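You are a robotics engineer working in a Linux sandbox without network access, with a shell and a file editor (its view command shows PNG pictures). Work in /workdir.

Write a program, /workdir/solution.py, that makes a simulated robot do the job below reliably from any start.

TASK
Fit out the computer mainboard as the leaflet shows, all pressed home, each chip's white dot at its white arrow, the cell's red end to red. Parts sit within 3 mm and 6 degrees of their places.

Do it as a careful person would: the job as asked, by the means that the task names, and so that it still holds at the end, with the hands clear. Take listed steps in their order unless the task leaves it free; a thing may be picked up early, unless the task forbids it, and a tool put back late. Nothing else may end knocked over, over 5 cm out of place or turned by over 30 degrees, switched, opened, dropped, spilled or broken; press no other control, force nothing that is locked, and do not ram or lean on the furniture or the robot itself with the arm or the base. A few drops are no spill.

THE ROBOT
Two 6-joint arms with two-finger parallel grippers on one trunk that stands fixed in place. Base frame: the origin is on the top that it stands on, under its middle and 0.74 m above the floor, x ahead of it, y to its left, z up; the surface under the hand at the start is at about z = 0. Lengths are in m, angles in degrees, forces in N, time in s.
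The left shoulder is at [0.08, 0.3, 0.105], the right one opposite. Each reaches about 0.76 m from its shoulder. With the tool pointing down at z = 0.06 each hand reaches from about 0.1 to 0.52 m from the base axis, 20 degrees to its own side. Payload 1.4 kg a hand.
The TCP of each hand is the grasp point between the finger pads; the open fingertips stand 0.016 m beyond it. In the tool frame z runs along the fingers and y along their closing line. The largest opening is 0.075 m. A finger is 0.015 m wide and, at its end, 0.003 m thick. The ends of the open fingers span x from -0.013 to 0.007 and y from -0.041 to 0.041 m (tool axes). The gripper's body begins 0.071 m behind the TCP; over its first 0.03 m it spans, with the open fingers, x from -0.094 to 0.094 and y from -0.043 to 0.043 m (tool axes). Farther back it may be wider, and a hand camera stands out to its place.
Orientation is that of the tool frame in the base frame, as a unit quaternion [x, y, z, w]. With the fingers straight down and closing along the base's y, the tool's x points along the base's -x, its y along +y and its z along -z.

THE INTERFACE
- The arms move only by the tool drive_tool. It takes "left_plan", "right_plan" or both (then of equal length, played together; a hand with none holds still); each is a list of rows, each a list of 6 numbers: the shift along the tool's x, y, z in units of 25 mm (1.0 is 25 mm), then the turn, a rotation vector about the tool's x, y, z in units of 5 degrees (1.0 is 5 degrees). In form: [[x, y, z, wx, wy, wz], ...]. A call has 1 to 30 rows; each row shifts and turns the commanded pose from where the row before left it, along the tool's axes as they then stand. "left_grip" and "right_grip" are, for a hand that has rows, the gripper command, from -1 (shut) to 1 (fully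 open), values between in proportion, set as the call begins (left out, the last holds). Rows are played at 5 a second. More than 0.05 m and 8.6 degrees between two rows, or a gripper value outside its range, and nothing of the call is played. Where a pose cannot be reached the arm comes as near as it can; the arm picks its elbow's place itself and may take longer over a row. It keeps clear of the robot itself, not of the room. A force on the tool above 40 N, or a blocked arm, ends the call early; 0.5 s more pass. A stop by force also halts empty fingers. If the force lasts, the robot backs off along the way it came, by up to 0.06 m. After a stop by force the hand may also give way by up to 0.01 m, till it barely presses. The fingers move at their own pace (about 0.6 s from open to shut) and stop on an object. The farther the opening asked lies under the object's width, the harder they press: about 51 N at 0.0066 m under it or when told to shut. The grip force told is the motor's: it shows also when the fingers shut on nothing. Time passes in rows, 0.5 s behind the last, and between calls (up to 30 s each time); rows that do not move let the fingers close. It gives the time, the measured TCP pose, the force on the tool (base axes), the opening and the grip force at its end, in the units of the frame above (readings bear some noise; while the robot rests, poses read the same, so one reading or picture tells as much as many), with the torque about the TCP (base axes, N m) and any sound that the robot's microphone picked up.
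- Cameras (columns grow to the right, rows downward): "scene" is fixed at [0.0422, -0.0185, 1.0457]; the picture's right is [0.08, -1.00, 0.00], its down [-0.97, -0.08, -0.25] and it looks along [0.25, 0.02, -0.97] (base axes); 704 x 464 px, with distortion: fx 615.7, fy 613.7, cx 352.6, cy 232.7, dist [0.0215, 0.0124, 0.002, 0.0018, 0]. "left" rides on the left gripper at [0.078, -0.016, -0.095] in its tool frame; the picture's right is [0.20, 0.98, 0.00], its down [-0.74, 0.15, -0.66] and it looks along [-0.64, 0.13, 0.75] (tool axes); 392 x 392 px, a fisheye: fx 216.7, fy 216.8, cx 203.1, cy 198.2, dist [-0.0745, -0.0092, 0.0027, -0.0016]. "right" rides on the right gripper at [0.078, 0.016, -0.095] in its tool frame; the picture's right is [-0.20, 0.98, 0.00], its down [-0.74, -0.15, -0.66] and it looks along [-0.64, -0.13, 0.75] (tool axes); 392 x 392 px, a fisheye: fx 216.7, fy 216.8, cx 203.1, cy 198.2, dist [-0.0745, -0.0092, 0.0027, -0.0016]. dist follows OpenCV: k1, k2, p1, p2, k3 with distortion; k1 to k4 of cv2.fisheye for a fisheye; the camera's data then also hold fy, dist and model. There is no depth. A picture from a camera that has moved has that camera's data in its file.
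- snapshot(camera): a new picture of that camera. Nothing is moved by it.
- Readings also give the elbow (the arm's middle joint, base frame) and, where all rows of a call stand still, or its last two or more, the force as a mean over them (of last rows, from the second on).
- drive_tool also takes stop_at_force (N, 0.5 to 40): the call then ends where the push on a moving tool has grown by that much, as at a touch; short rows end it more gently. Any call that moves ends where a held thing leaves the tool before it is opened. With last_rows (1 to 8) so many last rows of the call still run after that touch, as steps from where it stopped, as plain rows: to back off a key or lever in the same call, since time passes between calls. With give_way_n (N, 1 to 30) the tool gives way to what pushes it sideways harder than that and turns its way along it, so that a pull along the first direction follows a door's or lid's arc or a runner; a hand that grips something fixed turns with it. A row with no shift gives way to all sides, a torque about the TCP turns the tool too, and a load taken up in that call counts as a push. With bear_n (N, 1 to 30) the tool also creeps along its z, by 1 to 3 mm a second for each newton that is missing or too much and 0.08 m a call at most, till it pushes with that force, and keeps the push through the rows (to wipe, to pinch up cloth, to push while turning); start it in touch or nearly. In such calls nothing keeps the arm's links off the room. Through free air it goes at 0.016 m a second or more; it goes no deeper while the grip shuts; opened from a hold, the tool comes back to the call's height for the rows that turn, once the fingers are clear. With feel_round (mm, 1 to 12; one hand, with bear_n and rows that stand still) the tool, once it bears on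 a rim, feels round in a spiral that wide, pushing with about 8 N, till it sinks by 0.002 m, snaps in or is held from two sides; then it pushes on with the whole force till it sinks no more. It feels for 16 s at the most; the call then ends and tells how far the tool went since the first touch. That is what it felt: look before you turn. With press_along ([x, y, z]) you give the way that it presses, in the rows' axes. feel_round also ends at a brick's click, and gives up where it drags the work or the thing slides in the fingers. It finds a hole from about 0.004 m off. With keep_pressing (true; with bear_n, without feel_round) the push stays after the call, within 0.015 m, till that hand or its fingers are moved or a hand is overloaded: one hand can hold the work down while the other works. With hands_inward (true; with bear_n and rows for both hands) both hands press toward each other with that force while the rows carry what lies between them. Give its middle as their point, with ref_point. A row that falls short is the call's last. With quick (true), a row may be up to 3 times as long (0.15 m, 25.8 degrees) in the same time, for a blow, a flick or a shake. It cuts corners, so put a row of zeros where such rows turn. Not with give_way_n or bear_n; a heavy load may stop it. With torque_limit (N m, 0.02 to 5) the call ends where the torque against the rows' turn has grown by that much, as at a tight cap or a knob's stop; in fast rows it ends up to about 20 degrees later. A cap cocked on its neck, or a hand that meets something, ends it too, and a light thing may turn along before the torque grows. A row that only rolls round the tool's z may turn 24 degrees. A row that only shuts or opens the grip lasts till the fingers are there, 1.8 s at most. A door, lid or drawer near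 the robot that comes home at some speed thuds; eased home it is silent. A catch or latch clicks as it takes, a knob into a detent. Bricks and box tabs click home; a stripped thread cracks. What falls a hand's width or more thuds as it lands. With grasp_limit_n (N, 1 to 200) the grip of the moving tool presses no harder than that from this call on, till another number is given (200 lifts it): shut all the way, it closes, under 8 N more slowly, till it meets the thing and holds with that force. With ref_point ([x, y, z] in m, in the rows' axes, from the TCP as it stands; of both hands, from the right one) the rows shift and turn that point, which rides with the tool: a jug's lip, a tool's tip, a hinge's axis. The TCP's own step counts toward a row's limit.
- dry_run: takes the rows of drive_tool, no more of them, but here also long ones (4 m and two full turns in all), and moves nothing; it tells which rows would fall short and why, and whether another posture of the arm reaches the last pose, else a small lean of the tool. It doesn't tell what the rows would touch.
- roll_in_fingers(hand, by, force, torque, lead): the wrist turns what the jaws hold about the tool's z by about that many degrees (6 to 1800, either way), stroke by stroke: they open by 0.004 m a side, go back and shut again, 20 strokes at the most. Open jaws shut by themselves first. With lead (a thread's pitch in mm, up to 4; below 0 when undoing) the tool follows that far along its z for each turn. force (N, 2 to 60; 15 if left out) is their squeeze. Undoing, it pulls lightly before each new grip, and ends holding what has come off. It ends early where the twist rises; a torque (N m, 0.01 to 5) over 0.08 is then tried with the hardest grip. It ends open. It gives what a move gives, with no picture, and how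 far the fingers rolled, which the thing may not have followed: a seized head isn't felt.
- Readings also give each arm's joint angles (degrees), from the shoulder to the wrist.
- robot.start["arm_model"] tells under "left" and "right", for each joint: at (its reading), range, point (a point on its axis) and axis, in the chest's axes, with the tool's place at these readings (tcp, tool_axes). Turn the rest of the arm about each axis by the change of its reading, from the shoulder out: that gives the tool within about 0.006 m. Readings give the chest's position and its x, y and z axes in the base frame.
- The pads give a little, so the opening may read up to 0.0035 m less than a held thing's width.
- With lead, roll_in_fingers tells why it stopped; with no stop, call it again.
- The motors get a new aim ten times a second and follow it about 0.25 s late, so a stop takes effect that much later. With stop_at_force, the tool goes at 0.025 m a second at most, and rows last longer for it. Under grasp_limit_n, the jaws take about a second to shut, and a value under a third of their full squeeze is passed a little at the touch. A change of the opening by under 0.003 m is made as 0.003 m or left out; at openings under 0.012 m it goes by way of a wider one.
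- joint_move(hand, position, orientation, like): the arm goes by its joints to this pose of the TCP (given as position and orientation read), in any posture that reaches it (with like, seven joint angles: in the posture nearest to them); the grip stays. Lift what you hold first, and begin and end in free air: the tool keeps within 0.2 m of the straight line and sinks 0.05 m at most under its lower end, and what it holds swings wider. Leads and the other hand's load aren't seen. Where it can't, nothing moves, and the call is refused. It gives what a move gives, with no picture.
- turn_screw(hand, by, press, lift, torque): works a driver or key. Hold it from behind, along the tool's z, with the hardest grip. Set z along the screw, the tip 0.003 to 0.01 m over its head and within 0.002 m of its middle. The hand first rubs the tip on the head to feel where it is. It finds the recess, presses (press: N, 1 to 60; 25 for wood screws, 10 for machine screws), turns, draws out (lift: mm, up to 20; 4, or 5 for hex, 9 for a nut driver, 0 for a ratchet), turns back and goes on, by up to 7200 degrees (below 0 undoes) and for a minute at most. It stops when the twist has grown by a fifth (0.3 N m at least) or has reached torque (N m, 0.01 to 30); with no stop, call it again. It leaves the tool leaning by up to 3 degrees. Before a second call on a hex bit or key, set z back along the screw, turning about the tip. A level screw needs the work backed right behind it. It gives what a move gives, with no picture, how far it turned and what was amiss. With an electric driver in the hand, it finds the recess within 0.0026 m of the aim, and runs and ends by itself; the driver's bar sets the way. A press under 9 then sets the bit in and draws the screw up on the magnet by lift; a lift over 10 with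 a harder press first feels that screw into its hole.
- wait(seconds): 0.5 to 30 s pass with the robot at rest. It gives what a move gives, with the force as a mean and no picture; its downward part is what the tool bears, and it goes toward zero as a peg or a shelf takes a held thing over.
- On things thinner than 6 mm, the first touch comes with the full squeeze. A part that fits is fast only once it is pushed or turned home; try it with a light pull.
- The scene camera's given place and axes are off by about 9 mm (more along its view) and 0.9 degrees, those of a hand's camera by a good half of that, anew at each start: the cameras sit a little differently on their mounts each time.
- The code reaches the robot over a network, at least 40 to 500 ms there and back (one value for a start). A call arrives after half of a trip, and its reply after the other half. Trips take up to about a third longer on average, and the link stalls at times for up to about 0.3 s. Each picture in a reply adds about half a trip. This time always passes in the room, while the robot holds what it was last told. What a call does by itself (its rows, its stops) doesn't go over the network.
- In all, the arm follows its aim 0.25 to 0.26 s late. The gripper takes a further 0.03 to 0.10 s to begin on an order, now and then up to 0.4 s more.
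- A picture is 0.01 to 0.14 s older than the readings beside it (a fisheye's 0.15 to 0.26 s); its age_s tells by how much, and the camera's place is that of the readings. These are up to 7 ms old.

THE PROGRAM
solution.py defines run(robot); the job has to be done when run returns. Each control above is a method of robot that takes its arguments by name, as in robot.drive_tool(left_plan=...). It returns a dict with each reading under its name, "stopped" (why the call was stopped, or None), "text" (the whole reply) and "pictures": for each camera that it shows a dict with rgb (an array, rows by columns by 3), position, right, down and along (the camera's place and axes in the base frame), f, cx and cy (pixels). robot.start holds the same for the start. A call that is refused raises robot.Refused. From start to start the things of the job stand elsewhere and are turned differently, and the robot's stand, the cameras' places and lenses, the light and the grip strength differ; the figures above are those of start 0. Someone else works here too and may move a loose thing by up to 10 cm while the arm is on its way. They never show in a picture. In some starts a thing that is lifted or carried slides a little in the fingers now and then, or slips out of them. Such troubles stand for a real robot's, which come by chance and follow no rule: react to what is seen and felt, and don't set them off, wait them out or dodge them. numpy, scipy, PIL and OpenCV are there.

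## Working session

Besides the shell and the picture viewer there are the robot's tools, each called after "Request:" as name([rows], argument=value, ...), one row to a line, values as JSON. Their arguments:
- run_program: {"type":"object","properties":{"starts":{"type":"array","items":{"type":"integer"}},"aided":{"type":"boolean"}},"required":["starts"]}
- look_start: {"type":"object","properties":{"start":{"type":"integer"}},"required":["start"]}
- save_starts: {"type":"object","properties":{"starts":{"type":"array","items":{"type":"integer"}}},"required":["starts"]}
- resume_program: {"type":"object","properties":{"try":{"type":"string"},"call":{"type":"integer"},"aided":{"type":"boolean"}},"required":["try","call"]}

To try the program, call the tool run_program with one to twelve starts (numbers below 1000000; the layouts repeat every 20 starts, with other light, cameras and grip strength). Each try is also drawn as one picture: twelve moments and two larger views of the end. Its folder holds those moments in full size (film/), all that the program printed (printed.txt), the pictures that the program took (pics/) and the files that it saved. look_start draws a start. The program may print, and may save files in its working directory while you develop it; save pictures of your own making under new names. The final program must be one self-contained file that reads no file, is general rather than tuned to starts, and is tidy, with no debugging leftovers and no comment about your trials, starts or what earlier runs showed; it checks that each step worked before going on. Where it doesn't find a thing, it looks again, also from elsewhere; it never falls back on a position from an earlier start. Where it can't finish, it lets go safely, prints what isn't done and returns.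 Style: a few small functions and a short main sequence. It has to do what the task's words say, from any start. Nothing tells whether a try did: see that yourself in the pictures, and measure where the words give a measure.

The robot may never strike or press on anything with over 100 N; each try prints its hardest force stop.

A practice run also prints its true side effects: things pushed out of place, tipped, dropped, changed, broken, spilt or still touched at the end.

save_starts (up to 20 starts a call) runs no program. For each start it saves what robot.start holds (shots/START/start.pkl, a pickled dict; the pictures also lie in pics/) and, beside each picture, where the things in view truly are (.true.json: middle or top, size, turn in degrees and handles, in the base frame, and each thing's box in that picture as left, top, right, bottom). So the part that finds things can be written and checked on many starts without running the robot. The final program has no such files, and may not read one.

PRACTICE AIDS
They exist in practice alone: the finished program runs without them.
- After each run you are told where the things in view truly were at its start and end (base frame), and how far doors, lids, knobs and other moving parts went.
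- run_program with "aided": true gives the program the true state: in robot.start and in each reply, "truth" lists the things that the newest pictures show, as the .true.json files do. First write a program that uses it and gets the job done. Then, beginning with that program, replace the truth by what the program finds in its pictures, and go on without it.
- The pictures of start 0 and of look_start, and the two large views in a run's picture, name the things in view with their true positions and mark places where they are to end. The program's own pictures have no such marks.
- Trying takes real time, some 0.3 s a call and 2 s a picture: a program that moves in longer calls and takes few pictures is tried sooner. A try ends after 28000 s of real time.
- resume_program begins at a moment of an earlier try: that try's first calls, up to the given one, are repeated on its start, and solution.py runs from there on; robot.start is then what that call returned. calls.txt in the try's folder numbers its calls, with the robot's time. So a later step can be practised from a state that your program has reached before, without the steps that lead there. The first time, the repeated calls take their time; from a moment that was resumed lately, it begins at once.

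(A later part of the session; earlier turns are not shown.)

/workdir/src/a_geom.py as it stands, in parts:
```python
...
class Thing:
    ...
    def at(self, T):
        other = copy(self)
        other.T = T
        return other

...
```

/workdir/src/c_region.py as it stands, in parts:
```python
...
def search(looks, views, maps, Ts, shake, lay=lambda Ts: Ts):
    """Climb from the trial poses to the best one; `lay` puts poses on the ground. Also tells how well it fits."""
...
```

View /workdir/runs/008_start0/film.png

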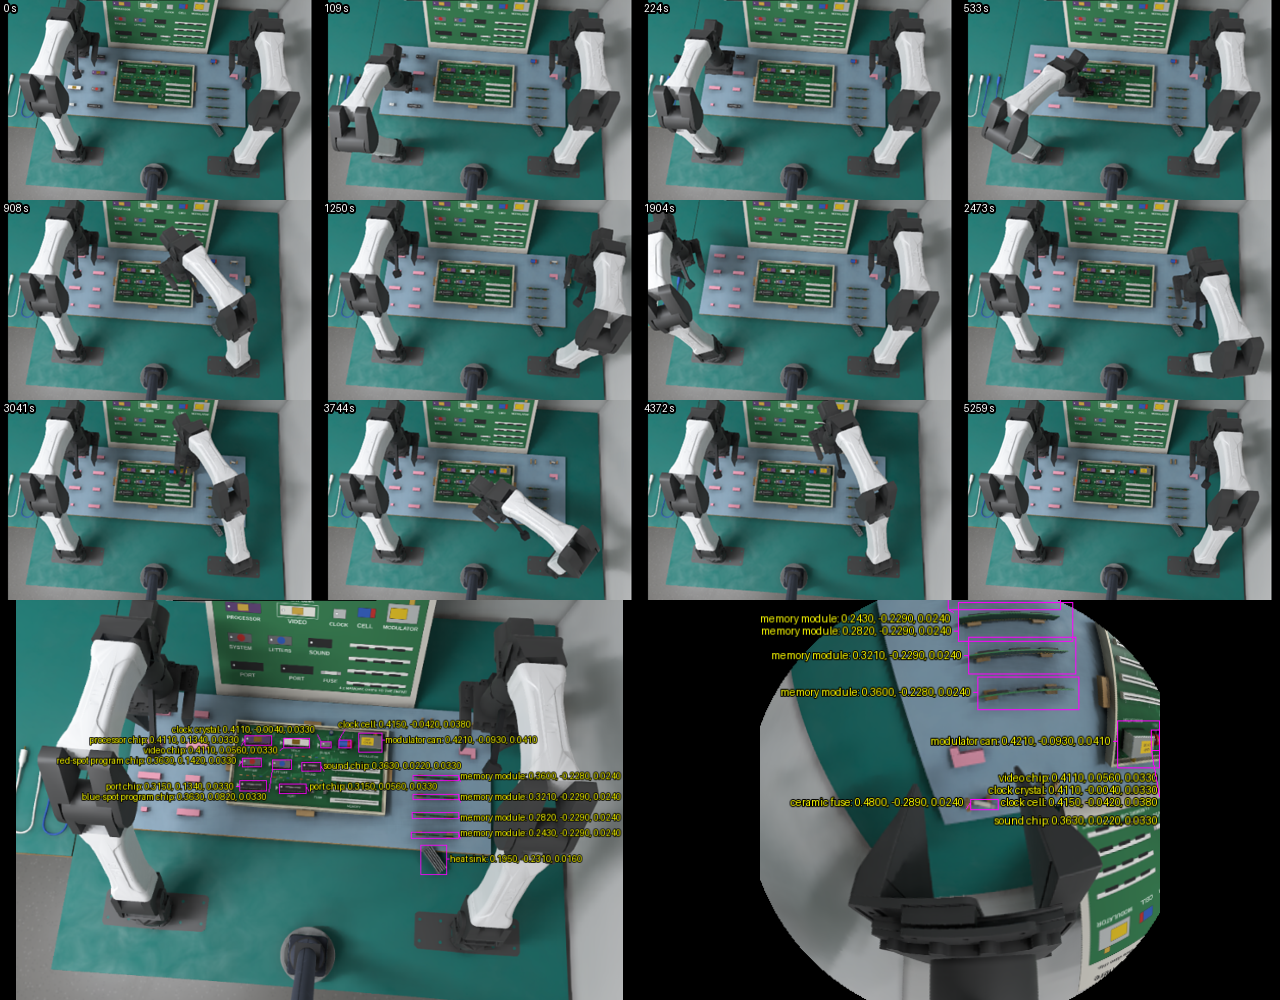

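```bash
cd /workdir && du -sh runs/008*; df -h . | tail -1; for s in 0 2 4 9; do echo "#### $s"; grep -E "=====|TROUBLE|RESTAND|fingers" runs/008_start$s/trace.txt | awk '{k=$0; sub(/^\[[^]]*\]/,"",k); if(c[k]++<1) print}' | cut -c1-150 | head -40; done
```

```text
666M	runs/008_start0
882M	runs/008_start2
810M	runs/008_start4
845M	runs/008_start9
/dev/vda        252G  7.6G   74G  10% /
#### 0
[0 0s] ===== survey
[6 8s] fingers True [ 2.9   1.31 -5.87]
[13 22s] fingers True [ 2.52  1.45 -2.5 ]
[36 54s] ===== processor
[62 95s] ===== video chip
[91 138s] ===== clock crystal
[121 178s] ===== system chip
[148 217s] ===== letters chip
[182 262s] ===== sound chip
[207 296s] ===== right port chip
[238 342s] ===== left port chip
[348 487s] TROUBLE it does not snap in
[381 535s] ===== memory module 1
[439 641s] TROUBLE it is nowhere to be seen
[695 1109s] ===== memory module 2
[967 1590s] ===== memory module 3
[1251 2093s] ===== memory module 4
[1571 2662s] ===== fuse
[1684 2827s] TROUBLE no way to take hold of it
[1684 2827s] ===== cell
[1715 2867s] ===== modulator
[1861 3069s] ===== heat sink
[1869 3085s] TROUBLE the right arm was stopped (None)
[3071 5254s] ===== parking
#### 2
[0 0s] ===== survey
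[6 9s] fingers True [ 1.95  0.77 -2.56]
[13 23s] fingers True [ 0.59 -2.24 -7.37]
[36 60s] ===== processor
[66 106s] ===== video chip
[97 151s] ===== clock crystal
[128 198s] ===== system chip
[157 236s] ===== letters chip
[297 426s] TROUBLE it does not snap in
[338 486s] ===== sound chip
[366 524s] ===== right port chip
[410 594s] ===== left port chip
[445 643s] ===== memory module 1
[497 741s] TROUBLE it is nowhere to be seen
[753 1258s] ===== memory module 2
[1049 1849s] ===== memory module 3
[1333 2401s] ===== memory module 4
[1661 3041s] ===== fuse
[1779 3211s] TROUBLE no way to take hold of it
[1779 3211s] ===== cell
[1811 3254s] ===== modulator
[1933 3433s] TROUBLE it no longer lies where it was seen
[2049 3601s] ===== heat sink
[3306 6195s] ===== parking
#### 4
[0 0s] ===== survey
[6 9s] fingers True [ 7.81  3.72 -6.37]
[13 24s] fingers True [12.96  1.18 -9.6 ]
[36 63s] ===== processor
[71 122s] ===== video chip
[100 172s] ===== clock crystal
[121 208s] ===== system chip
[143 247s] TROUBLE it is not in its place
[154 272s] TROUBLE it no longer lies where it was seen
[187 346s] ===== letters chip
[216 394s] ===== sound chip
[240 433s] ===== right port chip
[358 619s] TROUBLE it does not snap in
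[390 682s] TROUBLE no way to take hold of it
[390 682s] ===== left port chip
[414 751s] ===== memory module 1
[472 873s] TROUBLE it is nowhere to be seen
[680 1310s] ===== memory module 2
[982 1949s] ===== memory module 3
[1248 2505s] ===== memory module 4
[1502 3018s] ===== fuse
[1616 3213s] ===== cell
[1639 3252s] ===== modulator
[1673 3314s] ===== heat sink
[2845 5844s] ===== parking
#### 9
[0 0s] ===== survey
[6 8s] fingers True [-4.75  0.58  5.07]
[13 22s] fingers True [-5.96  4.11  1.5 ]
[36 57s] ===== processor
[61 96s] ===== video chip
[97 146s] ===== clock crystal
[203 299s] TROUBLE it does not snap in
[239 352s] ===== system chip
[270 393s] ===== letters chip
[307 442s] ===== sound chip
[333 476s] ===== right port chip
[360 518s] ===== left port chip
[389 555s] ===== memory module 1
[447 666s] TROUBLE it is nowhere to be seen
[661 1061s] ===== memory module 2
[957 1607s] ===== memory module 3
[1271 2206s] ===== memory module 4
[1555 2721s] ===== fuse
[1672 2894s] TROUBLE no way to take hold of it
[1672 2894s] ===== cell
[1700 2934s] ===== modulator
[1859 3159s] ===== heat sink
[3099 5484s] ===== parking
```

```bash
cd /workdir && for s in 2 4 9; do echo "#### $s"; awk '/===== processor/{exit} {print}' runs/008_start$s/trace.txt | grep -vE "look" | cut -c1-170; done
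```

```text
#### 2
[0 0s] ===== survey
[4 4s]   kit (362.6 -70.4 -0.0 yaw -0 tilt 0) 0.40
[6 9s] fingers True [ 1.95  0.77 -2.56]
[13 23s] fingers True [ 0.59 -2.24 -7.37]
[36 60s]   quality processor [ 0.4  -0.5  -0.91 -0.73 -0.77 -0.73 -0.59 -0.58  0.31 -0.49 -0.91 -0.74 -0.76 -0.75 -0.61 -0.55]
[36 60s]   quality video chip [-0.31  0.43 -0.83 -0.61 -0.57 -0.7  -0.58 -0.54 -0.29  0.42 -0.83 -0.62 -0.56 -0.73 -0.57 -0.58]
[36 60s]   quality clock crystal [-0.58 -0.07  0.58 -0.25 -0.23  0.17  0.34  0.32 -0.58 -0.08  0.57 -0.27 -0.28  0.18  0.33  0.35]
[36 60s]   quality system chip [-0.53 -0.22 -0.56  0.39  0.13 -0.13  0.11  0.08 -0.52 -0.24 -0.53  0.4   0.06 -0.12  0.1   0.12]
[36 60s]   quality letters chip [-0.53 -0.22 -0.55  0.16  0.38 -0.11  0.12  0.1  -0.52 -0.24 -0.52  0.13  0.32 -0.1   0.11  0.14]
[36 60s]   quality sound chip [-0.57 -0.67 -0.79 -0.26 -0.54  0.32  0.22  0.65 -0.58 -0.67 -0.79 -0.32 -0.54  0.36  0.4   0.58]
[36 60s]   quality right port chip [-0.56 -0.68 -0.86 -0.51 -0.68 -0.09  0.25  0.48 -0.59 -0.68 -0.83 -0.51 -0.65 -0.04  0.24  0.57]
[36 60s]   quality left port chip [-0.56 -0.68 -0.86 -0.51 -0.68 -0.09  0.25  0.48 -0.59 -0.68 -0.83 -0.51 -0.65 -0.04  0.24  0.57]
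[36 60s]   dot video chip 4.5
[36 60s]   dot clock crystal 20.6
[36 60s]   dot left port chip 1.2
[36 60s]   quality memory module 1 [-0.23 -0.19 -0.06 -0.07 -0.28 -0.26 -0.24 -0.21]
[36 60s]   quality memory module 2 [-0.23 -0.19 -0.06 -0.07 -0.28 -0.26 -0.24 -0.21]
[36 60s]   quality memory module 3 [-0.23 -0.19 -0.06 -0.07 -0.28 -0.26 -0.24 -0.21]
[36 60s]   quality memory module 4 [-0.23 -0.19 -0.06 -0.07 -0.28 -0.26 -0.24 -0.21]
[36 60s]   quality fuse [0.51 0.52]
[36 60s]   quality cell [ 0.37 -0.11]
[36 60s]   lying modulator (-72.2 -362.9 23.3 yaw 52 tilt 13) q 0.56 cpu 2.0
[36 60s]   lying heat sink (32.7 -384.7 16.1 yaw -2 tilt 15) q 0.55 cpu 1.0
#### 4
[0 0s] ===== survey
[4 4s]   kit (373.2 23.4 0.0 yaw 0 tilt 0) 0.45
[6 9s] fingers True [ 7.81  3.72 -6.37]
[13 24s] fingers True [12.96  1.18 -9.6 ]
[36 63s]   quality processor [ 0.38 -0.48 -0.93 -0.75 -0.76 -0.74 -0.62 -0.59  0.26 -0.5  -0.92 -0.75 -0.76 -0.74 -0.64 -0.55]
[36 63s]   quality video chip [-0.26  0.43 -0.85 -0.61 -0.6  -0.7  -0.64 -0.53 -0.27  0.39 -0.82 -0.63 -0.6  -0.72 -0.61 -0.56]
[36 63s]   quality clock crystal [-0.59 -0.06  0.52 -0.24 -0.31  0.15  0.23  0.38 -0.59 -0.1   0.53 -0.26 -0.34  0.11  0.23  0.41]
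[36 63s]   quality system chip [-0.53 -0.14 -0.58  0.38  0.11 -0.14  0.03  0.13 -0.55 -0.16 -0.55  0.36  0.06 -0.12  0.03  0.17]
[36 63s]   quality letters chip [-0.53 -0.14 -0.58  0.12  0.36 -0.13  0.04  0.15 -0.55 -0.16 -0.54  0.08  0.34 -0.1   0.04  0.19]
[36 63s]   quality sound chip [-0.56 -0.67 -0.81 -0.33 -0.48  0.36  0.29  0.56 -0.58 -0.67 -0.81 -0.37 -0.49  0.35  0.46  0.5 ]
[36 63s]   quality right port chip [-0.55 -0.69 -0.86 -0.53 -0.62 -0.11  0.3   0.4  -0.57 -0.69 -0.85 -0.54 -0.58 -0.07  0.26  0.48]
[36 63s]   quality left port chip [-0.55 -0.69 -0.86 -0.53 -0.62 -0.11  0.3   0.4  -0.57 -0.69 -0.85 -0.54 -0.58 -0.07  0.26  0.48]
[36 63s]   dot video chip 1.6
[36 63s]   dot clock crystal 15.6
[36 63s]   dot sound chip 0.0
[36 63s]   dot left port chip 0.0
[36 63s]   quality memory module 1 [-0.11 -0.08 -0.05  0.01 -0.25 -0.2  -0.22 -0.21]
[36 63s]   quality memory module 2 [-0.11 -0.08 -0.05  0.01 -0.25 -0.2  -0.22 -0.21]
[36 63s]   quality memory module 3 [-0.11 -0.08 -0.05  0.01 -0.25 -0.2  -0.22 -0.21]
[36 63s]   quality memory module 4 [-0.11 -0.08 -0.05  0.01 -0.25 -0.2  -0.22 -0.21]
[36 63s]   quality fuse [0.47 0.45]
[36 63s]   quality cell [ 0.29 -0.14]
[36 63s]   lying modulator (-51.4 -352.6 24.1 yaw -123 tilt 10) q 0.56 cpu 1.9
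[36 63s]   lying heat sink (28.9 -277.1 24.1 yaw 177 tilt 9) q 0.51 cpu 1.0
#### 9
[0 0s] ===== survey
[4 4s]   kit (347.1 18.2 0.0 yaw -2 tilt 0) 0.50
[6 8s] fingers True [-4.75  0.58  5.07]
[13 22s] fingers True [-5.96  4.11  1.5 ]
[27 44s]   kit (2.8 3.6 0.0 yaw -1 tilt 0) 0.57
[36 57s]   quality processor [ 0.42 -0.46 -0.92 -0.76 -0.77 -0.73 -0.63 -0.56  0.32 -0.45 -0.92 -0.76 -0.75 -0.76 -0.63 -0.53]
[36 57s]   quality video chip [-0.24  0.45 -0.83 -0.61 -0.61 -0.72 -0.64 -0.52 -0.24  0.43 -0.81 -0.63 -0.6  -0.73 -0.65 -0.54]
[36 57s]   quality clock crystal [-0.6  -0.09  0.63 -0.22 -0.32  0.09  0.23  0.45 -0.6  -0.1   0.63 -0.27 -0.33  0.08  0.22  0.47]
[36 57s]   quality system chip [-0.55 -0.07 -0.53  0.38  0.13 -0.2   0.03  0.19 -0.57 -0.08 -0.52  0.37  0.08 -0.16  0.01  0.23]
[36 57s]   quality letters chip [-0.55 -0.07 -0.53  0.13  0.37 -0.19  0.04  0.22 -0.57 -0.08 -0.51  0.09  0.36 -0.15  0.02  0.25]
[36 57s]   quality sound chip [-0.58 -0.67 -0.8  -0.37 -0.46  0.4   0.32  0.58 -0.6  -0.67 -0.81 -0.42 -0.47  0.39  0.49  0.48]
[36 57s]   quality right port chip [-0.58 -0.69 -0.85 -0.57 -0.63 -0.08  0.36  0.43 -0.61 -0.68 -0.85 -0.58 -0.6  -0.08  0.37  0.5 ]
[36 57s]   quality left port chip [-0.58 -0.69 -0.85 -0.57 -0.63 -0.08  0.36  0.43 -0.61 -0.68 -0.85 -0.58 -0.6  -0.08  0.37  0.5 ]
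[36 57s]   dot video chip 0.5
[36 57s]   dot clock crystal 7.7
[36 57s]   dot left port chip 2.3
[36 57s]   quality memory module 1 [-0.2  -0.14 -0.1  -0.1  -0.22 -0.24 -0.23 -0.2 ]
[36 57s]   quality memory module 2 [-0.2  -0.14 -0.1  -0.1  -0.22 -0.24 -0.23 -0.2 ]
[36 57s]   quality memory module 3 [-0.2  -0.14 -0.1  -0.1  -0.22 -0.24 -0.23 -0.2 ]
[36 57s]   quality memory module 4 [-0.2  -0.14 -0.1  -0.1  -0.22 -0.24 -0.23 -0.2 ]
[36 57s]   quality fuse [0.53 0.54]
[36 57s]   quality cell [ 0.21 -0.18]
[36 57s]   lying modulator (38.8 -280.5 23.3 yaw 86 tilt 14) q 0.51 cpu 2.0
[36 57s]   lying heat sink (-149.4 -87.3 23.3 yaw -59 tilt 176) q 0.64 cpu 1.0
```

```bash
cd /workdir && cat > dev/tr.sh <<'E'
# sh dev/tr.sh RUN FROM TO : trace lines between two call numbers
awk -v a=$2 -v b=$3 '{n=substr($1,2)+0; if(n>=a&&n<=b) print}' runs/$1/trace.txt | sed -E 's/ cpu [0-9.]+//; s/ [0-9]+s\]/]/; s/  +/ /g; s/\[ /[/g; s/ \]/]/g' | cut -c1-170
E
sh dev/tr.sh 008_start0 238 381 | grep -v "in hand" | head -90
```

```text
[238] look 47 l [-48. 31. 75.] corr [0.4 -0. -0.1 0. -0.1 -0.] fit 0.86 
[238] quality right port chip [-0.06]
[238] ===== left port chip
[238] PLAN left port chip left from (100.0 320.3 28.8 yaw -0 tilt 0) to (-48.0 108.0 37.0 yaw -0 tilt 0) w 16 slant 0/0 yaw 90 tip -3.6
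[240] look 48 l [100. 320. 75.] corr [0.5 -0.1 -0.6 0. 0. -0.1] fit 0.74 
[240] recheck [0.16 0.18 0. 0. 0. -0.1] 0.97/34 q [0.61]
[242] look 49 l [100. 320. 59.] corr [0.1 -0.2 -0.3 -0.1 -0. 0.] fit 0.73 
[242] recheck [0.03 0.12 0. 0. -0. 0.01] 1.00/28 q [0.63]
[243] settle n=1 [-1.08 0.56 -0.87 -0.17 0.32 0.09] lag [0.02 0.26 -0.14 -0.16 -0.12 0.07]
[250] settle n=7 [-1.19 -0.29 -1.96 0.07 0.23 -0.04] lag [0.17 0.01 -0. -0.03 -0.02 -0.07]
[252] picked o 14.7
[255] look 50 l [-48. 107. 63.] corr [0.2 0.4 1. 0.2 -0.1 -0.1] fit 0.80 
[256] settle n=1 [-0.18 0.34 0.39 0.09 -0.16 0.07] lag [-0.06 0.06 0.05 -0.12 -0.07 -0.4]
[257] look 51 l [-48. 108. 56.] corr [-0.2 -0.3 -0.1 -0. 0.1 -0.1] fit 0.77 
[259] settle n=2 [0.08 -0.13 0.44 0.06 -0.04 -0.29] lag [0. 0.1 0.23 -0.24 -0.07 -0.08]
[260] press [-0.32 -0.36 1.71 -0.26 0.12 -0.19] F [-0.6 -0.2 0.5] o 14.7
[261] press [-0.83 0.7 0.04 0.14 0.36 0.06] F [0. 0.1 10.6] o 14.7
[262] press [-1. 1.45 -0.74 0.39 0.44 -0.03] F [-0.9 0.9 17.9] o 14.7
[263] press [-4.35 3.2 -5.53 0.88 1.41 -0.01] F [-0.1 0.2 23.] o 14.7
[264] press [-1. -0.22 1.21 -0.26 0.28 0.03] F [1. -1.2 5.1] o 14.7
[266] look 52 l [-48. 108. 59.] corr [0.4 0.5 -0.1 0. -0.1 0.2] fit 0.78 
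[269] settle n=3 [-0.24 0.52 0.01 0. 0.06 -0.06] lag [0.3 -0.3 0.04 -0.17 0.12 -0.03]
[270] look 53 l [-48. 108. 56.] corr [-0.1 -0.2 0.1 0. -0. -0.1] fit 0.77 
[277] settle n=7 [-0.33 0.01 -0.31 0.03 0.02 -0.04] lag [0.02 -0.23 -0.04 0.32 -0.1 0.25]
[278] press [0.2 -0.45 4.19 -0.14 -0.14 0.05] F [0.2 -0.7 2.1] o 14.7
[279] press [-0.37 1.75 0.25 0.76 0.41 0.22] F [-0.3 0. 8.6] o 14.7
[280] press [-0.98 2.08 -0.46 0.59 0.42 0.12] F [0.7 -0.2 17.] o 14.7
[281] press [-3.64 3.72 -5.04 1.09 1.22 0.16] F [-1. 0.3 22.4] o 14.7
[282] press [-0.57 0.16 0.98 0.03 0.34 0.07] F [0.2 2.5 5.] o 14.7
[284] look 54 l [-49. 108. 58.] corr [0.5 0.7 -0.1 0. 0.1 0.2] fit 0.78 
[287] settle n=3 [-0.82 0.77 -1.31 0.03 -0.15 -0.11] lag [0.19 -0.09 -0.03 0.11 0.06 -0.24]
[288] look 55 l [-49. 108. 55.] corr [-0.1 -0.5 0.1 0. -0. -0.2] fit 0.78 
[293] settle n=5 [-0.11 -0.04 0.44 -0.04 0.09 0.07] lag [-0.12 -0.44 0.28 -0.26 0.01 -0.45]
[294] press [0.82 -0.58 3.74 -0.2 -0.23 -0.06] F [-0.9 -0.2 1.4] o 14.7
[295] press [0.61 0.27 2.68 0.04 -0.32 -0.13] F [-1. 0.2 9.6] o 14.7
[296] press [-0.19 1.06 1.69 0.29 -0.08 -0.12] F [-1.5 0.9 17.2] o 14.7
[297] press [-2.89 2.39 -3.12 0.7 0.81 -0.12] F [1. -0.4 24.9] o 14.7
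[298] press [0.63 -0.87 3.24 -0.36 -0.39 -0.12] F [0.9 -0.7 3.7] o 14.7
[300] look 56 l [-50. 108. 59.] corr [-0.2 0.1 -0.1 -0. 0. -0.1] fit 0.78 
[302] settle n=2 [0.21 -0.18 0.06 -0.09 -0.22 0.1] lag [-0.01 -0.33 0.3 -0.24 0.17 -0.07]
[303] look 57 l [-48. 107. 56.] corr [-0.3 -0.5 0. -0. -0. -0.] fit 0.78 
[304] settle n=1 [0.33 -0.14 0.74 -0.07 -0.24 0.17] lag [0.03 -0.11 0.24 -0.13 0.13 -0.28]
[305] press [-0.8 -0.33 3.21 -0.23 -0.06 -0.47] F [-0.5 0. 1.6] o 14.7
[306] press [-0.82 0.42 2.44 0.09 -0.07 -0.41] F [0.5 0.9 11.6] o 14.7
[307] press [-1.36 0.86 1.45 0.18 0.01 -0.45] F [-0.3 0.8 19.4] o 14.7
[308] press [-3.92 3.2 -3.61 0.91 0.89 -0.34] F [0.8 0.3 25.6] o 14.7
[309] press [-0.87 -0.25 2.91 -0.15 0.01 -0.39] F [-0.7 0.2 4.1] o 14.7
[311] look 58 l [-47. 106. 61.] corr [0. 0.2 0.1 -0. 0.1 0.1] fit 0.77 
[312] settle n=1 [-0.4 -0.56 0.61 -0.22 0.14 0.25] lag [-0.2 -0.32 0.26 -0.02 0.37 -0.39]
[313] look 59 l [-48. 107. 56.] corr [-0.1 -0.1 -0.2 0. 0. -0.2] fit 0.77 
[322] settle n=9 [-0.07 0.14 0.07 -0.03 0.01 -0.01] lag [0.19 -0.43 0.22 -0.24 0.08 0.01]
[323] press [1.29 -1.46 3.35 -0.27 -0.4 -0.17] F [-0.3 0. 1.] o 14.7
[324] press [1.02 -0.49 2.3 0.13 -0.48 -0.18] F [-1.3 1.6 9.1] o 14.7
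[325] press [0.01 0.25 1.52 0.38 -0.41 -0.18] F [-0.5 1.4 17.6] o 14.7
[326] press [-2.9 1.49 -3.58 0.87 0.56 -0.17] F [0.6 0.7 24.8] o 14.7
[327] press [0.92 -1.91 2.96 -0.11 -0.41 -0.07] F [-0.4 1.2 3.4] o 14.7
[329] look 60 l [-48. 108. 57.] corr [0.5 0.3 0.2 -0. -0. 0.1] fit 0.77 
[331] settle n=2 [-0.33 0.19 0.64 -0.01 0.12 -0.32] lag [0.02 -0.65 0.3 -0.15 0.02 -0.09]
[332] look 61 l [-49. 107. 56.] corr [-0.3 -0.3 -0.4 -0. -0. 0.1] fit 0.78 
[334] settle n=2 [-0.2 0.1 -0.96 -0.25 -0.15 0.33] lag [0.18 -0.28 0.01 0.23 0.35 0.01]
[335] press [-0.44 1.7 1.42 0.48 -0.23 0.16] F [-2.4 1.6 -0.2] o 14.7
[336] press [-0.42 2.18 -0.04 0.89 -0.32 0.16] F [1.2 -0.1 9.4] o 14.7
[337] press [-1.34 2.74 -0.54 1.05 0. 0.03] F [-0.4 0.3 16.] o 14.7
[338] press [-4.17 4.33 -5.44 1.63 1.05 -0.1] F [-0.7 0.3 23.1] o 14.7
[339] press [-0.8 0.9 0.59 0.65 0.25 -0.] F [-0.3 0.7 3.9] o 14.7
[342] look 62 l [100. 319. 74.] corr [-0.2 0. -0.1 -0.1 -0. -0.1] fit 0.68 
[344] settle n=1 [0.54 -0.16 0.72 0.29 0.04 0.02] lag [-0.35 0.3 0.01 -0.08 -0.69 -0.4]
[346] settle n=2 [-0.26 0.57 -0.72 -0.45 0.14 0.13] lag [0.05 0.05 -0.1 0.07 0.09 -0.11]
[348] TROUBLE it does not snap in
[348] ===== left port chip
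[350] look 63 l [106. 312. 89.] corr [-0. -0.7 -0. 0.1 -0.1 -0.1] fit 0.72 
[352] look 64 l [106. 328. 89.] corr [-0.7 -0.2 -0.4 -0.1 -0. 0.] fit 0.74 
[354] look 65 l [105. 330. 89.] corr [-0.1 -0.1 0. -0. 0. -0.] fit 0.72 
[354] lying left port chip (99.5 320.7 25.6 yaw 1 tilt 9) q 0.64
[354] inspect True 0.99/139 (99.9 320.0 25.9 yaw 1 tilt 8)
[354] PLAN left port chip left from (100.4 320.0 29.9 yaw 1 tilt 8) to (-48.0 108.0 37.0 yaw -0 tilt 0) w 16 slant 8/0 yaw 90 tip -3.6
[356] look 66 l [107. 323. 69.] corr [0.9 0.5 -0.1 0.2 -0.3 -0.] fit 0.68 
[356] recheck [0.09 -0.08 -0.15 -0.41 -0.17 0.09] 0.94/33 q [0.44]
[358] look 67 l [103. 321. 54.] corr [-0.4 0.1 -0.2 0. 0.1 0.] fit 0.69 
[358] recheck [-0.02 -0.14 0.03 0.14 -0.17 0.12] 0.86/25 q [0.46]
[359] settle n=1 [-0.7 0.72 -0.41 0.15 0.25 0.05] lag [0.12 -0.34 -0.41 0.14 -0.35 -0.27]
[364] settle n=5 [-0.34 -0.32 0.43 -0.1 0.01 -0.12] lag [0.11 -0.23 -0.1 -0.02 0.1 -0.19]
[366] picked o 12.6
[369] look 68 l [-47. 107. 66.] corr [-0.3 -0. 0.8 0. 0.1 -0.] fit 0.79 
[370] settle n=1 [-0.8 -0.43 -0.38 0.23 0.08 -0.04] lag [-0.23 -0.21 0.22 -0.02 -0.46 -0.54]
[371] look 69 l [-49. 107. 58.] corr [0. -0.2 -0.2 0. 0. 0.] fit 0.77 
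[373] settle n=2 [0.26 0.08 -0.62 -0.01 -0.03 -0.12] lag [-0.27 -0.33 0.05 0.33 -0.48 -0.43]
[374] press [0.2 -0.2 2.58 -0.17 -0.19 0.01] F [1. -0.1 0.6] o 12.6
[375] press [-0.27 1.06 1.21 0.32 0.13 -0.23] F [-0.8 0. 8.2] o 12.6
[376] press [-0.8 1.41 -0.18 0.4 0.21 -0.28] F [-1. 0.5 17.1] o 12.6
```

```bash
cd /workdir && cat > dev/presses.py <<'E'
import sys,re,glob
for run in sys.argv[1:]:
  for d in sorted(glob.glob('runs/'+run+'*')):
    print('##',d); name='';cur=[];pick='';last='';hand=''
    def flush():
        global cur
        if cur: print('  %-14s'%name[:14],' '.join(cur))
        cur=[]
    for l in open(d+'/trace.txt'):
        n=l.split()[0][1:]
        m=re.search(r'===== (.*)',l)
        if m: flush(); name=m.group(1); continue
        v=re.findall(r'-?\d+\.?\d*',l.split(']',1)[1])
        if 'settle' in l:
            flush(); last='n%s(%s %s %s)'%tuple([v[0]]+['%.1f'%float(a) for a in v[1:4]])
        elif 'picked' in l: print('  %-14s'%name[:14],'[%s] PICK'%n,last,'o',v[0])
        elif '   press' in l:
            if not cur: cur=['  [%s]'%n,last,'at(%.1f %.1f)'%(float(v[0]),float(v[1]))]
            cur.append('%.1f@%.0f'%(float(v[2]),float(v[8])))
        elif 'heard' in l: cur.append(l.split('heard:')[1].strip().upper()[:12])
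        elif 'TROUBLE' in l and 'nowhere' not in l and 'no way' not in l and 'stopped (None' not in l: flush(); print('  !!',l.strip()[:80])
    flush()
E
python dev/presses.py 008_start0 008_start2 | cut -c1-130
```

```text
## runs/008_start0
  processor      [45] PICK n2(-0.1 -0.2 -0.0) o 14.7
  processor        [55] n4(-0.3 -0.2 -0.7) at(-0.0 0.0) 3.9@0 0.9@8 -0.4@16 SNAP -3.8@23 0.6@1
  video chip     [71] PICK n1(0.3 0.1 0.3) o 14.7
  video chip       [84] n6(0.2 -0.2 1.0) at(-0.1 -0.3) 0.3@2 -1.1@9 -2.7@16 SNAP -5.0@24 -1.2@-1
  clock crystal  [99] PICK n1(-0.4 -0.1 -0.1) o 10.8
  clock crystal    [115] n9(0.3 0.4 -0.5) at(0.3 -0.1) 1.8@2 0.2@9 SNAP -2.1@16 1.0@3
  system chip    [132] PICK n4(0.2 0.2 -0.2) o 14.7
  system chip      [141] n1(-0.1 -0.4 0.5) at(-0.1 0.5) 3.4@1 0.5@7 -0.8@16 SNAP -4.5@23 -0.4@2
  letters chip   [160] PICK n4(0.6 -0.1 0.3) o 14.7
  letters chip     [176] n8(0.3 -0.4 1.1) at(-0.2 -0.2) 1.7@-1 -0.4@8 SNAP -2.6@15 -0.7@1
  sound chip     [190] PICK n1(0.5 0.3 0.2) o 14.7
  sound chip       [200] n2(0.0 -0.1 -1.0) at(-0.0 -0.2) 1.2@1 -0.1@8 -1.5@16 SNAP -3.8@24 -0.3@1
  right port chi [219] PICK n5(0.3 0.5 0.1) o 14.7
  right port chi   [231] n6(-0.1 0.1 0.2) at(1.2 -1.2) 5.8@0 0.4@9 -0.8@17 SNAP -2.7@23 0.0@0
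  left port chip [252] PICK n7(-1.2 -0.3 -2.0) o 14.7
  left port chip   [260] n2(0.1 -0.1 0.4) at(-0.3 -0.4) 1.7@0 0.0@11 -0.7@18 -5.5@23 1.2@5
  left port chip   [278] n7(-0.3 0.0 -0.3) at(0.2 -0.5) 4.2@2 0.2@9 -0.5@17 -5.0@22 1.0@5
  left port chip   [294] n5(-0.1 -0.0 0.4) at(0.8 -0.6) 3.7@1 2.7@10 1.7@17 -3.1@25 3.2@4
  left port chip   [305] n1(0.3 -0.1 0.7) at(-0.8 -0.3) 3.2@2 2.4@12 1.4@19 -3.6@26 2.9@4
  left port chip   [323] n9(-0.1 0.1 0.1) at(1.3 -1.5) 3.4@1 2.3@9 1.5@18 -3.6@25 3.0@3
  left port chip   [335] n2(-0.2 0.1 -1.0) at(-0.4 1.7) 1.4@-0 -0.0@9 -0.5@16 -5.4@23 0.6@4
  !! [348 487s] TROUBLE it does not snap in
  left port chip [366] PICK n5(-0.3 -0.3 0.4) o 12.6
  left port chip   [374] n2(0.3 0.1 -0.6) at(0.2 -0.2) 2.6@1 1.2@8 -0.2@17 SNAP -5.6@22 0.5@4
  fuse           [1580] PICK n1(-0.0 0.3 -0.1) o 5.3
  fuse             [1592] n6(0.0 0.4 1.2) at(0.5 1.0) 7.5@6 6.0@14 4.9@23 1.2@29 6.7@1
  fuse             [1601] n0(0.0 -0.0 0.8) at(0.2 -0.1) 7.4@5 6.1@13 4.8@18 3.6@27 7.4@1
  fuse             [1617] n6(-0.3 0.1 0.4) at(-0.1 -0.0) 6.8@3 5.7@14 4.2@20 2.4@28 6.9@4
  fuse             [1635] n9(0.1 0.8 0.3) at(-0.0 -0.1) 6.7@3 5.6@12 4.2@19 2.3@28 6.6@1
  fuse             [1647] n2(0.1 -0.4 0.5) at(-0.1 -0.3) 6.9@3 5.5@13 4.4@19 2.9@27 6.8@2
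  fuse             [1660] n3(-0.1 -0.1 0.2) at(0.0 0.1) 6.6@2 5.4@11 4.2@19 2.7@26 6.4@3
  !! [1678 2813s] TROUBLE it does not snap in
  cell           [1696] PICK n5(0.2 0.0 0.4) o 23.7
  cell             [1709] n5(0.3 0.3 -0.1) at(0.6 0.1) 4.4@3 SNAP -2.1@7 -3.5@15 -1.1@2
  modulator      [1730] PICK n2(0.5 -0.2 0.2) o 43.0
  modulator      [1765] PICK n7(-0.6 -0.2 -1.8) o 43.0
  modulator        [1780] n9(-0.2 -0.3 1.8) at(0.1 0.4) 6.1@4 4.4@11 -1.2@16 -2.2@25 2.6@6
  modulator        [1797] n7(0.2 0.2 -0.3) at(-0.5 -0.2) 2.8@3 0.3@8 -1.2@18 -2.5@24 2.1@2
  modulator        [1810] n2(-0.0 0.2 0.5) at(0.1 0.1) 5.8@1 4.5@10 3.0@15 1.5@26 5.3@-2
  modulator        [1826] n7(-0.1 0.4 0.3) at(0.4 0.2) 3.3@2 0.9@7 -0.6@16 -2.0@23 2.7@2
  modulator        [1836] n1(-0.1 -0.3 -0.9) at(-0.5 -0.7) 2.9@0 0.6@9 -0.9@17 -2.4@24 2.2@2
  modulator        [1854] n9(0.0 -0.3 -0.0) at(0.3 0.2) 4.4@1 0.2@9 -1.4@17 SNAP -3.5@25 0.0@3
  heat sink      [1868] PICK n9(0.0 -0.3 -0.0) o 62.1
  heat sink      [1870] PICK n9(0.0 -0.3 -0.0) o 62.1
  heat sink      [1872] PICK n9(0.0 -0.3 -0.0) o 62.1
  heat sink      [1874] PICK n9(0.0 -0.3 -0.0) o 62.1
  heat sink      [1876] PICK n9(0.0 -0.3 -0.0) o 62.1
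  heat sink      [3062] PICK n9(0.0 -0.3 -0.0) o 62.1
  heat sink      [3064] PICK n9(0.0 -0.3 -0.0) o 62.1
  heat sink      [3066] PICK n9(0.0 -0.3 -0.0) o 62.1
  heat sink      [3068] PICK n9(0.0 -0.3 -0.0) o 62.1
  heat sink      [3070] PICK n9(0.0 -0.3 -0.0) o 62.1
## runs/008_start2
  processor      [47] PICK n4(0.6 -0.4 0.1) o 14.7
  processor        [60] n6(-0.3 -0.4 -0.1) at(-0.1 0.1) 0.9@2 -0.5@10 SNAP -2.6@15 0.2@3
  video chip     [79] PICK n6(-0.9 0.1 0.4) o 14.7
  video chip       [90] n4(-0.1 0.2 -1.1) at(0.7 -0.1) 5.3@-1 0.1@7 -1.6@15 SNAP -5.5@23 0.4@2
  clock crystal  [105] PICK n1(-0.1 -0.1 -0.1) o 10.6
  clock crystal    [122] n9(0.8 0.7 -1.9) at(0.2 0.8) 4.0@-2 -0.4@7 SNAP -2.6@14 POP 1.2@-2
  system chip    [136] PICK n1(-0.2 0.2 -0.5) o 14.7
  system chip      [151] n9(1.1 -0.6 1.1) at(0.1 0.3) 2.5@0 0.2@9 SNAP -1.9@16 -0.1@0
  letters chip   [172] PICK n7(-0.5 0.2 -0.5) o 35.5
  letters chip     [187] n9(-0.3 -0.8 0.9) at(0.1 -0.5) 1.4@3 -0.4@7 -2.4@17 -4.5@26 -0.1@1
  letters chip     [207] n9(-0.1 0.2 -2.8) at(0.2 0.9) 1.9@-1 -0.1@7 -1.1@15 -3.4@23 -0.0@-2 SNAP
  letters chip   POP
  letters chip     [225] n7(-0.1 0.2 0.3) at(1.1 -1.0) 5.0@1 -1.4@7 -2.6@16 -4.7@24 -1.0@1
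  letters chip     [245] n9(-0.6 0.3 -0.2) at(0.6 -0.3) 4.1@-0 2.5@10 1.2@17 -0.4@25 3.5@1
  letters chip     [265] n9(-0.2 -1.5 1.5) at(-0.0 -0.8) 0.9@-0 -0.4@11 -2.2@18 -4.9@26 0.1@3 SNAP
  letters chip     [285] n9(0.2 1.1 -6.2) at(-0.0 1.0) -0.2@-6 -1.6@3 -2.9@10 -4.2@18 -1.6@1 POP
  !! [297 426s] TROUBLE it does not snap in
  letters chip   [316] PICK n6(-0.2 -0.5 -0.1) o 14.7
  letters chip     [332] n9(0.0 0.2 -3.1) at(0.5 0.7) 3.1@-0 0.5@9 SNAP -1.7@16 0.6@1
  sound chip     [346] PICK n1(-0.2 0.1 0.3) o 14.7
  sound chip       [360] n6(0.2 0.1 -1.1) at(0.3 0.1) 1.1@2 -0.7@9 SNAP -2.9@16 -0.1@-1
  right port chi [377] PICK n3(0.0 0.4 -0.0) o 50.6
  right port chi   [388] n5(0.2 -0.4 -0.0) at(-0.1 -0.1) 2.7@0 -0.3@9 -1.4@14 -2.6@24 0.5@2
  right port chi   [403] n4(0.1 0.1 0.3) at(0.6 0.6) 2.3@1 -2.9@10 -4.3@15 SNAP -6.0@24 -3.1@2
  left port chip [422] PICK n2(0.5 0.4 -0.1) o 14.7
  left port chip   [438] n9(-0.5 -0.6 0.2) at(-0.0 -2.4) 5.5@1 2.1@8 1.5@16 SNAP -3.0@24 -0.2@-2
  fuse           [1670] PICK n1(-0.8 -0.6 0.3) o 5.1
  fuse             [1685] n8(-0.2 0.0 0.4) at(0.5 0.4) 6.8@5 5.5@14 4.6@22 0.4@28 6.8@4
  fuse             [1699] n5(0.2 0.2 0.6) at(1.0 1.0) 7.1@6 5.7@13 4.4@22 0.3@28 7.1@4
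  fuse             [1713] n5(-0.1 0.3 0.6) at(0.3 0.6) 6.9@6 5.6@14 4.3@22 0.2@28 6.5@3
  fuse             [1730] n7(0.2 0.0 0.3) at(0.2 0.2) 6.9@6 5.8@12 4.8@22 0.6@28 6.8@4
  fuse             [1745] n5(0.1 -0.3 0.3) at(0.3 -0.2) 6.7@6 5.5@15 4.5@22 1.7@29 6.8@2
  fuse             [1760] n6(-0.3 -0.2 0.5) at(-0.1 -0.0) 6.9@6 5.8@14 4.5@21 0.9@28 6.5@4
  !! [1773 3196s] TROUBLE it does not snap in
  cell           [1793] PICK n6(0.2 -0.2 0.3) o 23.7
  cell             [1805] n5(0.1 -0.1 1.0) at(0.3 0.3) 4.8@1 SNAP -1.5@8 -2.8@15 -0.3@0
  modulator      [1831] PICK n7(-1.4 0.4 -1.7) o 43.2
  modulator        [1843] n4(0.1 -0.4 0.9) at(0.8 0.1) 5.4@2 4.3@10 3.0@18 1.8@26 5.2@3
  modulator        [1855] n1(0.3 0.2 -0.7) at(0.3 0.3) 6.0@3 4.5@12 3.2@18 1.9@27 5.3@0
  modulator        [1871] n5(0.3 0.0 1.0) at(0.4 -0.5) 5.2@4 4.0@10 2.5@18 1.3@27 5.2@2
  modulator        [1884] n4(0.1 0.2 0.5) at(-0.2 -0.1) 4.8@0 3.4@10 -1.4@16 -2.4@25 1.1@4
  modulator        [1897] n4(0.2 -0.3 -0.6) at(0.3 -0.2) 5.9@3 4.5@9 3.0@19 1.0@27 5.2@1
  modulator        [1910] n2(0.2 0.4 -0.4) at(0.2 -0.1) 5.3@4 4.4@10 3.0@18 1.7@25 5.2@2
  !! [1922 3413s] TROUBLE it does not snap in
  modulator      [1932] PICK n1(-0.9 -0.1 0.3) o 53.1
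  !! [1933 3433s] TROUBLE it no longer lies where it was seen
  modulator      [1945] PICK n1(-0.9 -0.1 0.3) o 53.1
  !! [1946 3456s] TROUBLE it no longer lies where it was seen
  modulator      [1964] PICK n2(-0.5 -0.4 -0.2) o 42.9
  modulator        [1974] n3(0.3 -0.0 -0.1) at(-0.8 -0.0) 3.1@2 0.4@8 -1.0@17 -2.2@25 2.3@3
  modulator        [1985] n0(0.1 0.2 1.0) at(-0.7 0.1) 3.4@1 0.9@8 -0.6@17 -1.8@24 1.5@4
  modulator        [1998] n4(-0.2 0.2 -0.2) at(0.0 0.2) 6.4@2 4.8@13 3.5@20 2.3@26 5.9@2
  modulator        [2010] n3(-0.0 0.0 -0.4) at(0.1 -0.1) 3.7@-0 0.9@8 -0.5@17 -1.9@25 1.6@4
  modulator        [2028] n9(0.4 0.5 0.2) at(0.8 0.3) 6.1@3 4.9@10 3.5@19 1.5@27 5.5@2
  modulator        [2043] n4(-0.1 0.1 0.5) at(-0.4 0.6) 3.3@1 0.1@8 SNAP -1.6@17 0.5@2
```

```bash
cd /workdir && python dev/presses.py 008_start4 008_start9 | cut -c1-130
```

```text
## runs/008_start4
  processor      [49] PICK n6(0.3 -0.3 0.1) o 14.8
  processor        [64] n9(0.5 -0.0 1.9) at(0.5 0.0) 2.5@1 0.6@9 -0.9@18 SNAP -5.1@25 0.5@1
  video chip     [80] PICK n1(0.3 0.8 0.2) o 14.8
  video chip       [93] n7(-0.1 -0.0 -1.1) at(-0.1 0.1) 1.4@1 -0.3@10 -1.7@16 SNAP -5.0@25 -0.3@1
  clock crystal  [108] PICK n1(0.6 0.2 0.0) o 10.7
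  clock crystal    [115] n0(-0.3 -0.3 0.7) at(-1.1 0.1) 1.2@-2 -0.6@8 SNAP -2.5@15 0.5@-0
  system chip    [129] PICK n1(-0.6 0.5 -0.1) o 14.8
  system chip      [136] n1(0.1 0.2 0.8) at(-0.1 0.0) 1.3@3 -0.1@11 SNAP -2.1@17 0.0@1
  !! [143 247s] TROUBLE it is not in its place
  system chip    [153] PICK n1(0.1 0.2 0.8) o 44.6
  !! [154 272s] TROUBLE it no longer lies where it was seen
  system chip    [164] PICK n1(0.1 0.2 0.8) o 44.6
  !! [165 296s] TROUBLE it no longer lies where it was seen
  system chip    [175] PICK n1(0.1 0.2 0.8) o 44.6
  !! [176 321s] TROUBLE it no longer lies where it was seen
  system chip    [186] PICK n1(0.1 0.2 0.8) o 44.6
  !! [187 346s] TROUBLE it no longer lies where it was seen
  letters chip   [201] PICK n6(-0.3 -0.4 -0.2) o 14.8
  letters chip     [209] n0(-0.2 0.3 0.3) at(1.3 -0.3) 5.5@2 -0.3@8 -1.7@14 SNAP -3.8@24 -0.5@1
  sound chip     [224] PICK n1(0.2 0.7 0.3) o 14.8
  sound chip       [233] n1(-0.1 -0.1 1.2) at(0.2 -0.1) 1.4@1 -0.5@9 -1.9@16 SNAP -4.0@23 -0.6@2
  right port chi [248] PICK n1(0.0 -0.0 -0.2) o 14.8
  right port chi   [260] n6(-0.3 0.1 0.3) at(0.5 -0.1) 2.9@1 -0.1@10 -1.5@17 -2.4@24 1.9@-1
  right port chi   [278] n9(0.6 -0.2 0.7) at(-0.3 -0.2) 3.8@-0 -0.0@8 -1.3@16 -2.5@24 2.1@-0
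  right port chi   [293] n5(-0.2 0.1 -1.0) at(-0.8 0.0) 2.5@-0 -0.3@8 -1.6@16 -2.7@24 1.4@1
  right port chi   [310] n6(0.1 -0.2 0.2) at(0.7 -0.4) 3.1@1 0.3@9 -1.1@16 -2.5@24 1.9@-0
  right port chi   [321] n1(-0.3 -0.2 -0.6) at(-0.9 0.6) 2.5@2 1.2@9 -0.2@17 -1.4@25 1.9@-1
  right port chi   [340] n9(-0.1 0.3 -1.0) at(1.2 -1.1) 4.4@0 1.7@7 -0.4@16 -1.6@23 2.7@1
  !! [358 619s] TROUBLE it does not snap in
  right port chi [372] PICK n1(-0.8 0.1 0.0) o 50.7
  left port chip [401] PICK n3(-0.7 -0.6 -0.5) o 14.8
  left port chip   [408] n1(0.3 -0.1 0.2) at(-0.2 0.2) 0.8@2 -0.4@10 SNAP -2.7@17 -0.5@-2
  fuse           [1517] PICK n7(-0.3 -0.5 -0.5) o 5.1
  fuse             [1527] n4(0.3 0.0 0.8) at(0.4 0.5) 7.2@5 5.5@12 4.4@21 1.9@28 7.0@1
  fuse             [1541] n3(0.3 -0.2 0.8) at(0.7 0.5) 6.7@5 5.5@13 4.2@20 1.2@28 6.0@2
  fuse             [1556] n6(0.3 -0.2 -0.2) at(1.0 0.1) 6.2@4 4.6@12 3.4@18 1.9@27 5.9@1
  fuse             [1567] n1(0.3 -0.2 0.1) at(0.6 0.6) 6.1@5 4.5@12 3.4@20 1.9@26 5.7@-1
  fuse             [1582] n6(-0.0 -0.4 0.2) at(0.4 0.4) 6.0@3 4.8@12 3.2@18 2.0@27 6.5@-0
  fuse             [1592] n1(-0.1 -0.4 -1.1) at(-0.0 0.2) 5.5@3 4.5@12 3.1@18 1.4@26 4.7@-0
  !! [1610 3196s] TROUBLE it does not snap in
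  cell           [1624] PICK n1(-0.2 0.4 0.0) o 23.7
  cell             [1633] n2(-0.2 0.1 1.1) at(0.0 0.8) 5.5@4 SNAP -0.9@7 -2.1@16 0.2@1
  modulator      [1653] PICK n1(-0.9 -0.5 -0.0) o 42.9
  modulator        [1667] n6(-0.0 -0.4 -0.1) at(-0.7 -0.4) 4.7@0 1.6@8 SNAP -0.4@15 1.3@-2
  heat sink      [1691] PICK n4(-0.4 0.6 0.2) o 17.9
  heat sink        [1700] n2(-0.2 -0.2 -0.5) at(0.5 1.7) 1.6@1 -0.5@9 -2.4@18 SNAP -6.4@25 -0.0@3
  system chip    [1718] PICK n2(-0.2 -0.2 -0.5) o 45.0
  !! [1719 3408s] TROUBLE it no longer lies where it was seen
  system chip    [1729] PICK n2(-0.2 -0.2 -0.5) o 45.0
  !! [1730 3433s] TROUBLE it no longer lies where it was seen
  system chip    [1740] PICK n2(-0.2 -0.2 -0.5) o 45.0
  !! [1741 3457s] TROUBLE it no longer lies where it was seen
  system chip    [1751] PICK n2(-0.2 -0.2 -0.5) o 45.0
  !! [1752 3482s] TROUBLE it no longer lies where it was seen
  system chip    [1762] PICK n2(-0.2 -0.2 -0.5) o 45.0
  !! [1763 3506s] TROUBLE it no longer lies where it was seen
## runs/008_start9
  processor      [47] PICK n4(0.2 -0.3 0.1) o 14.7
  processor        [55] n2(0.2 -0.2 -1.2) at(0.3 0.0) 2.3@3 1.3@10 SNAP -0.7@19 1.1@-1
  video chip     [76] PICK n7(-0.2 -0.6 -0.8) o 14.7
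  video chip       [90] n7(0.0 0.1 1.1) at(0.2 0.5) 2.8@0 0.3@10 -1.1@18 SNAP -3.5@25 -0.0@0
  clock crystal  [107] PICK n3(0.6 -0.2 -0.3) o 10.9
  clock crystal    [123] n9(-0.7 0.4 0.3) at(0.8 -0.8) 4.3@2 0.3@8 -1.6@17 -3.8@24 0.7@-0
  clock crystal    [135] n1(-0.2 0.5 0.7) at(-0.2 0.5) 1.7@2 0.5@9 -1.5@16 -3.4@25 0.5@2
  clock crystal    [146] n2(-0.1 -0.3 -0.0) at(-0.6 0.1) 1.7@2 0.4@10 -1.5@18 -4.0@26 0.6@2
  clock crystal    [164] n9(-0.2 -0.3 -2.4) at(-0.1 -0.6) 3.7@3 2.5@8 1.3@18 -1.6@25 3.5@2
  clock crystal    [177] n2(-0.2 0.0 0.3) at(0.4 -0.3) 1.8@-1 0.6@6 -1.4@16 -3.6@24 2.8@1
  clock crystal    [190] n4(0.3 -0.2 0.1) at(-1.0 -0.2) 3.1@2 2.0@9 0.7@18 -1.7@25 2.9@1
  !! [203 299s] TROUBLE it does not snap in
  clock crystal  [221] PICK n5(0.8 -0.2 0.4) o 10.9
  clock crystal    [233] n6(-0.1 -0.4 -0.9) at(-0.1 0.6) 1.5@3 0.2@8 SNAP -1.8@18 0.5@-1
  system chip    [249] PICK n3(-0.3 -0.3 -0.1) o 14.7
  system chip      [264] n9(0.1 -0.1 0.9) at(-0.2 0.5) 3.5@0 0.8@8 SNAP -0.8@17 0.5@1
  letters chip   [285] PICK n5(-0.4 0.1 -0.3) o 14.7
  letters chip     [301] n9(0.3 0.0 1.3) at(0.8 -0.2) 3.9@1 -0.1@9 SNAP -1.8@17 -0.6@1
  sound chip     [319] PICK n3(-0.0 0.4 0.1) o 14.7
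  sound chip       [327] n2(0.2 -0.3 -1.1) at(-0.2 0.1) 1.6@2 0.2@10 SNAP -1.7@16 0.2@-0
  right port chi [341] PICK n1(0.1 0.3 0.4) o 14.7
  right port chi   [353] n6(0.1 -0.3 0.6) at(0.6 -0.9) 4.5@1 0.5@8 -0.5@18 SNAP -2.0@25 0.2@-0
  left port chip [371] PICK n3(0.1 0.3 0.3) o 14.7
  left port chip   [382] n3(-0.0 0.1 0.3) at(0.6 -0.3) 2.5@1 0.6@10 -0.2@17 SNAP -1.8@25 -0.2@1
  fuse           [1566] PICK n2(-0.3 -0.4 -0.2) o 5.3
  fuse             [1580] n8(0.1 0.4 0.8) at(0.2 0.7) 7.1@6 6.0@14 5.4@23 1.8@30 7.3@-0
  fuse             [1596] n6(0.2 -0.1 1.2) at(0.2 0.1) 7.7@5 6.6@15 6.1@23 1.2@29 7.5@0
  fuse             [1607] n1(-0.1 -0.1 0.9) at(-0.8 0.4) 7.1@4 6.2@14 5.6@20 3.6@28 7.1@2
  fuse             [1626] n9(0.1 0.3 1.3) at(0.0 0.3) 7.8@7 6.8@16 6.0@24 0.0@31 7.2@3
  fuse             [1637] n2(0.3 -0.2 0.2) at(0.3 -0.4) 6.5@4 5.6@11 4.7@21 3.2@27 6.7@-1
  fuse             [1650] n2(-0.2 0.2 -0.2) at(0.5 0.4) 6.3@2 5.3@9 4.8@17 3.7@27 6.2@2
  !! [1665 2876s] TROUBLE it does not snap in
  cell           [1682] PICK n3(-0.1 0.9 0.0) o 23.8
  cell             [1694] n4(-0.1 0.5 -0.1) at(0.5 -0.1) 3.6@3 SNAP -1.4@8 -2.5@18 -0.8@-1
  modulator      [1720] PICK n7(-0.0 0.4 1.2) o 43.0
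  modulator        [1734] n6(-0.2 0.1 -0.3) at(-0.1 0.3) 5.5@2 4.7@10 4.1@18 2.6@27 5.4@2
  modulator        [1752] n7(-0.2 0.3 0.9) at(0.3 0.9) 5.1@2 4.4@12 3.7@20 -2.1@26 5.2@1
  modulator        [1769] n6(0.2 -0.1 0.1) at(1.0 0.5) 5.4@1 4.3@10 3.6@19 -1.0@26 4.9@1
  modulator        [1786] n6(0.2 0.3 -1.0) at(0.4 0.6) 5.0@-1 4.2@10 3.5@19 -1.9@25 5.2@2
  modulator        [1800] n3(-0.3 0.2 0.1) at(0.6 1.0) 5.3@3 4.6@10 3.7@18 -0.9@26 5.2@1
  modulator        [1811] n1(-0.1 0.3 -1.1) at(-0.0 0.1) 5.5@4 4.6@10 4.2@19 -1.5@27 5.7@-3
  !! [1824 3108s] TROUBLE it does not snap in
  modulator      [1844] PICK n7(0.5 0.5 0.4) o 43.0
  modulator        [1853] n1(0.3 0.5 1.0) at(0.2 0.5) 5.7@-0 4.9@10 SNAP -0.9@17 0.5@1
  heat sink      [1880] PICK n7(-0.0 0.9 -0.2) o 17.8
  heat sink        [1891] n3(0.1 -0.1 0.6) at(0.4 -1.2) 1.1@2 -0.4@11 SNAP -2.4@16 -0.3@0
```

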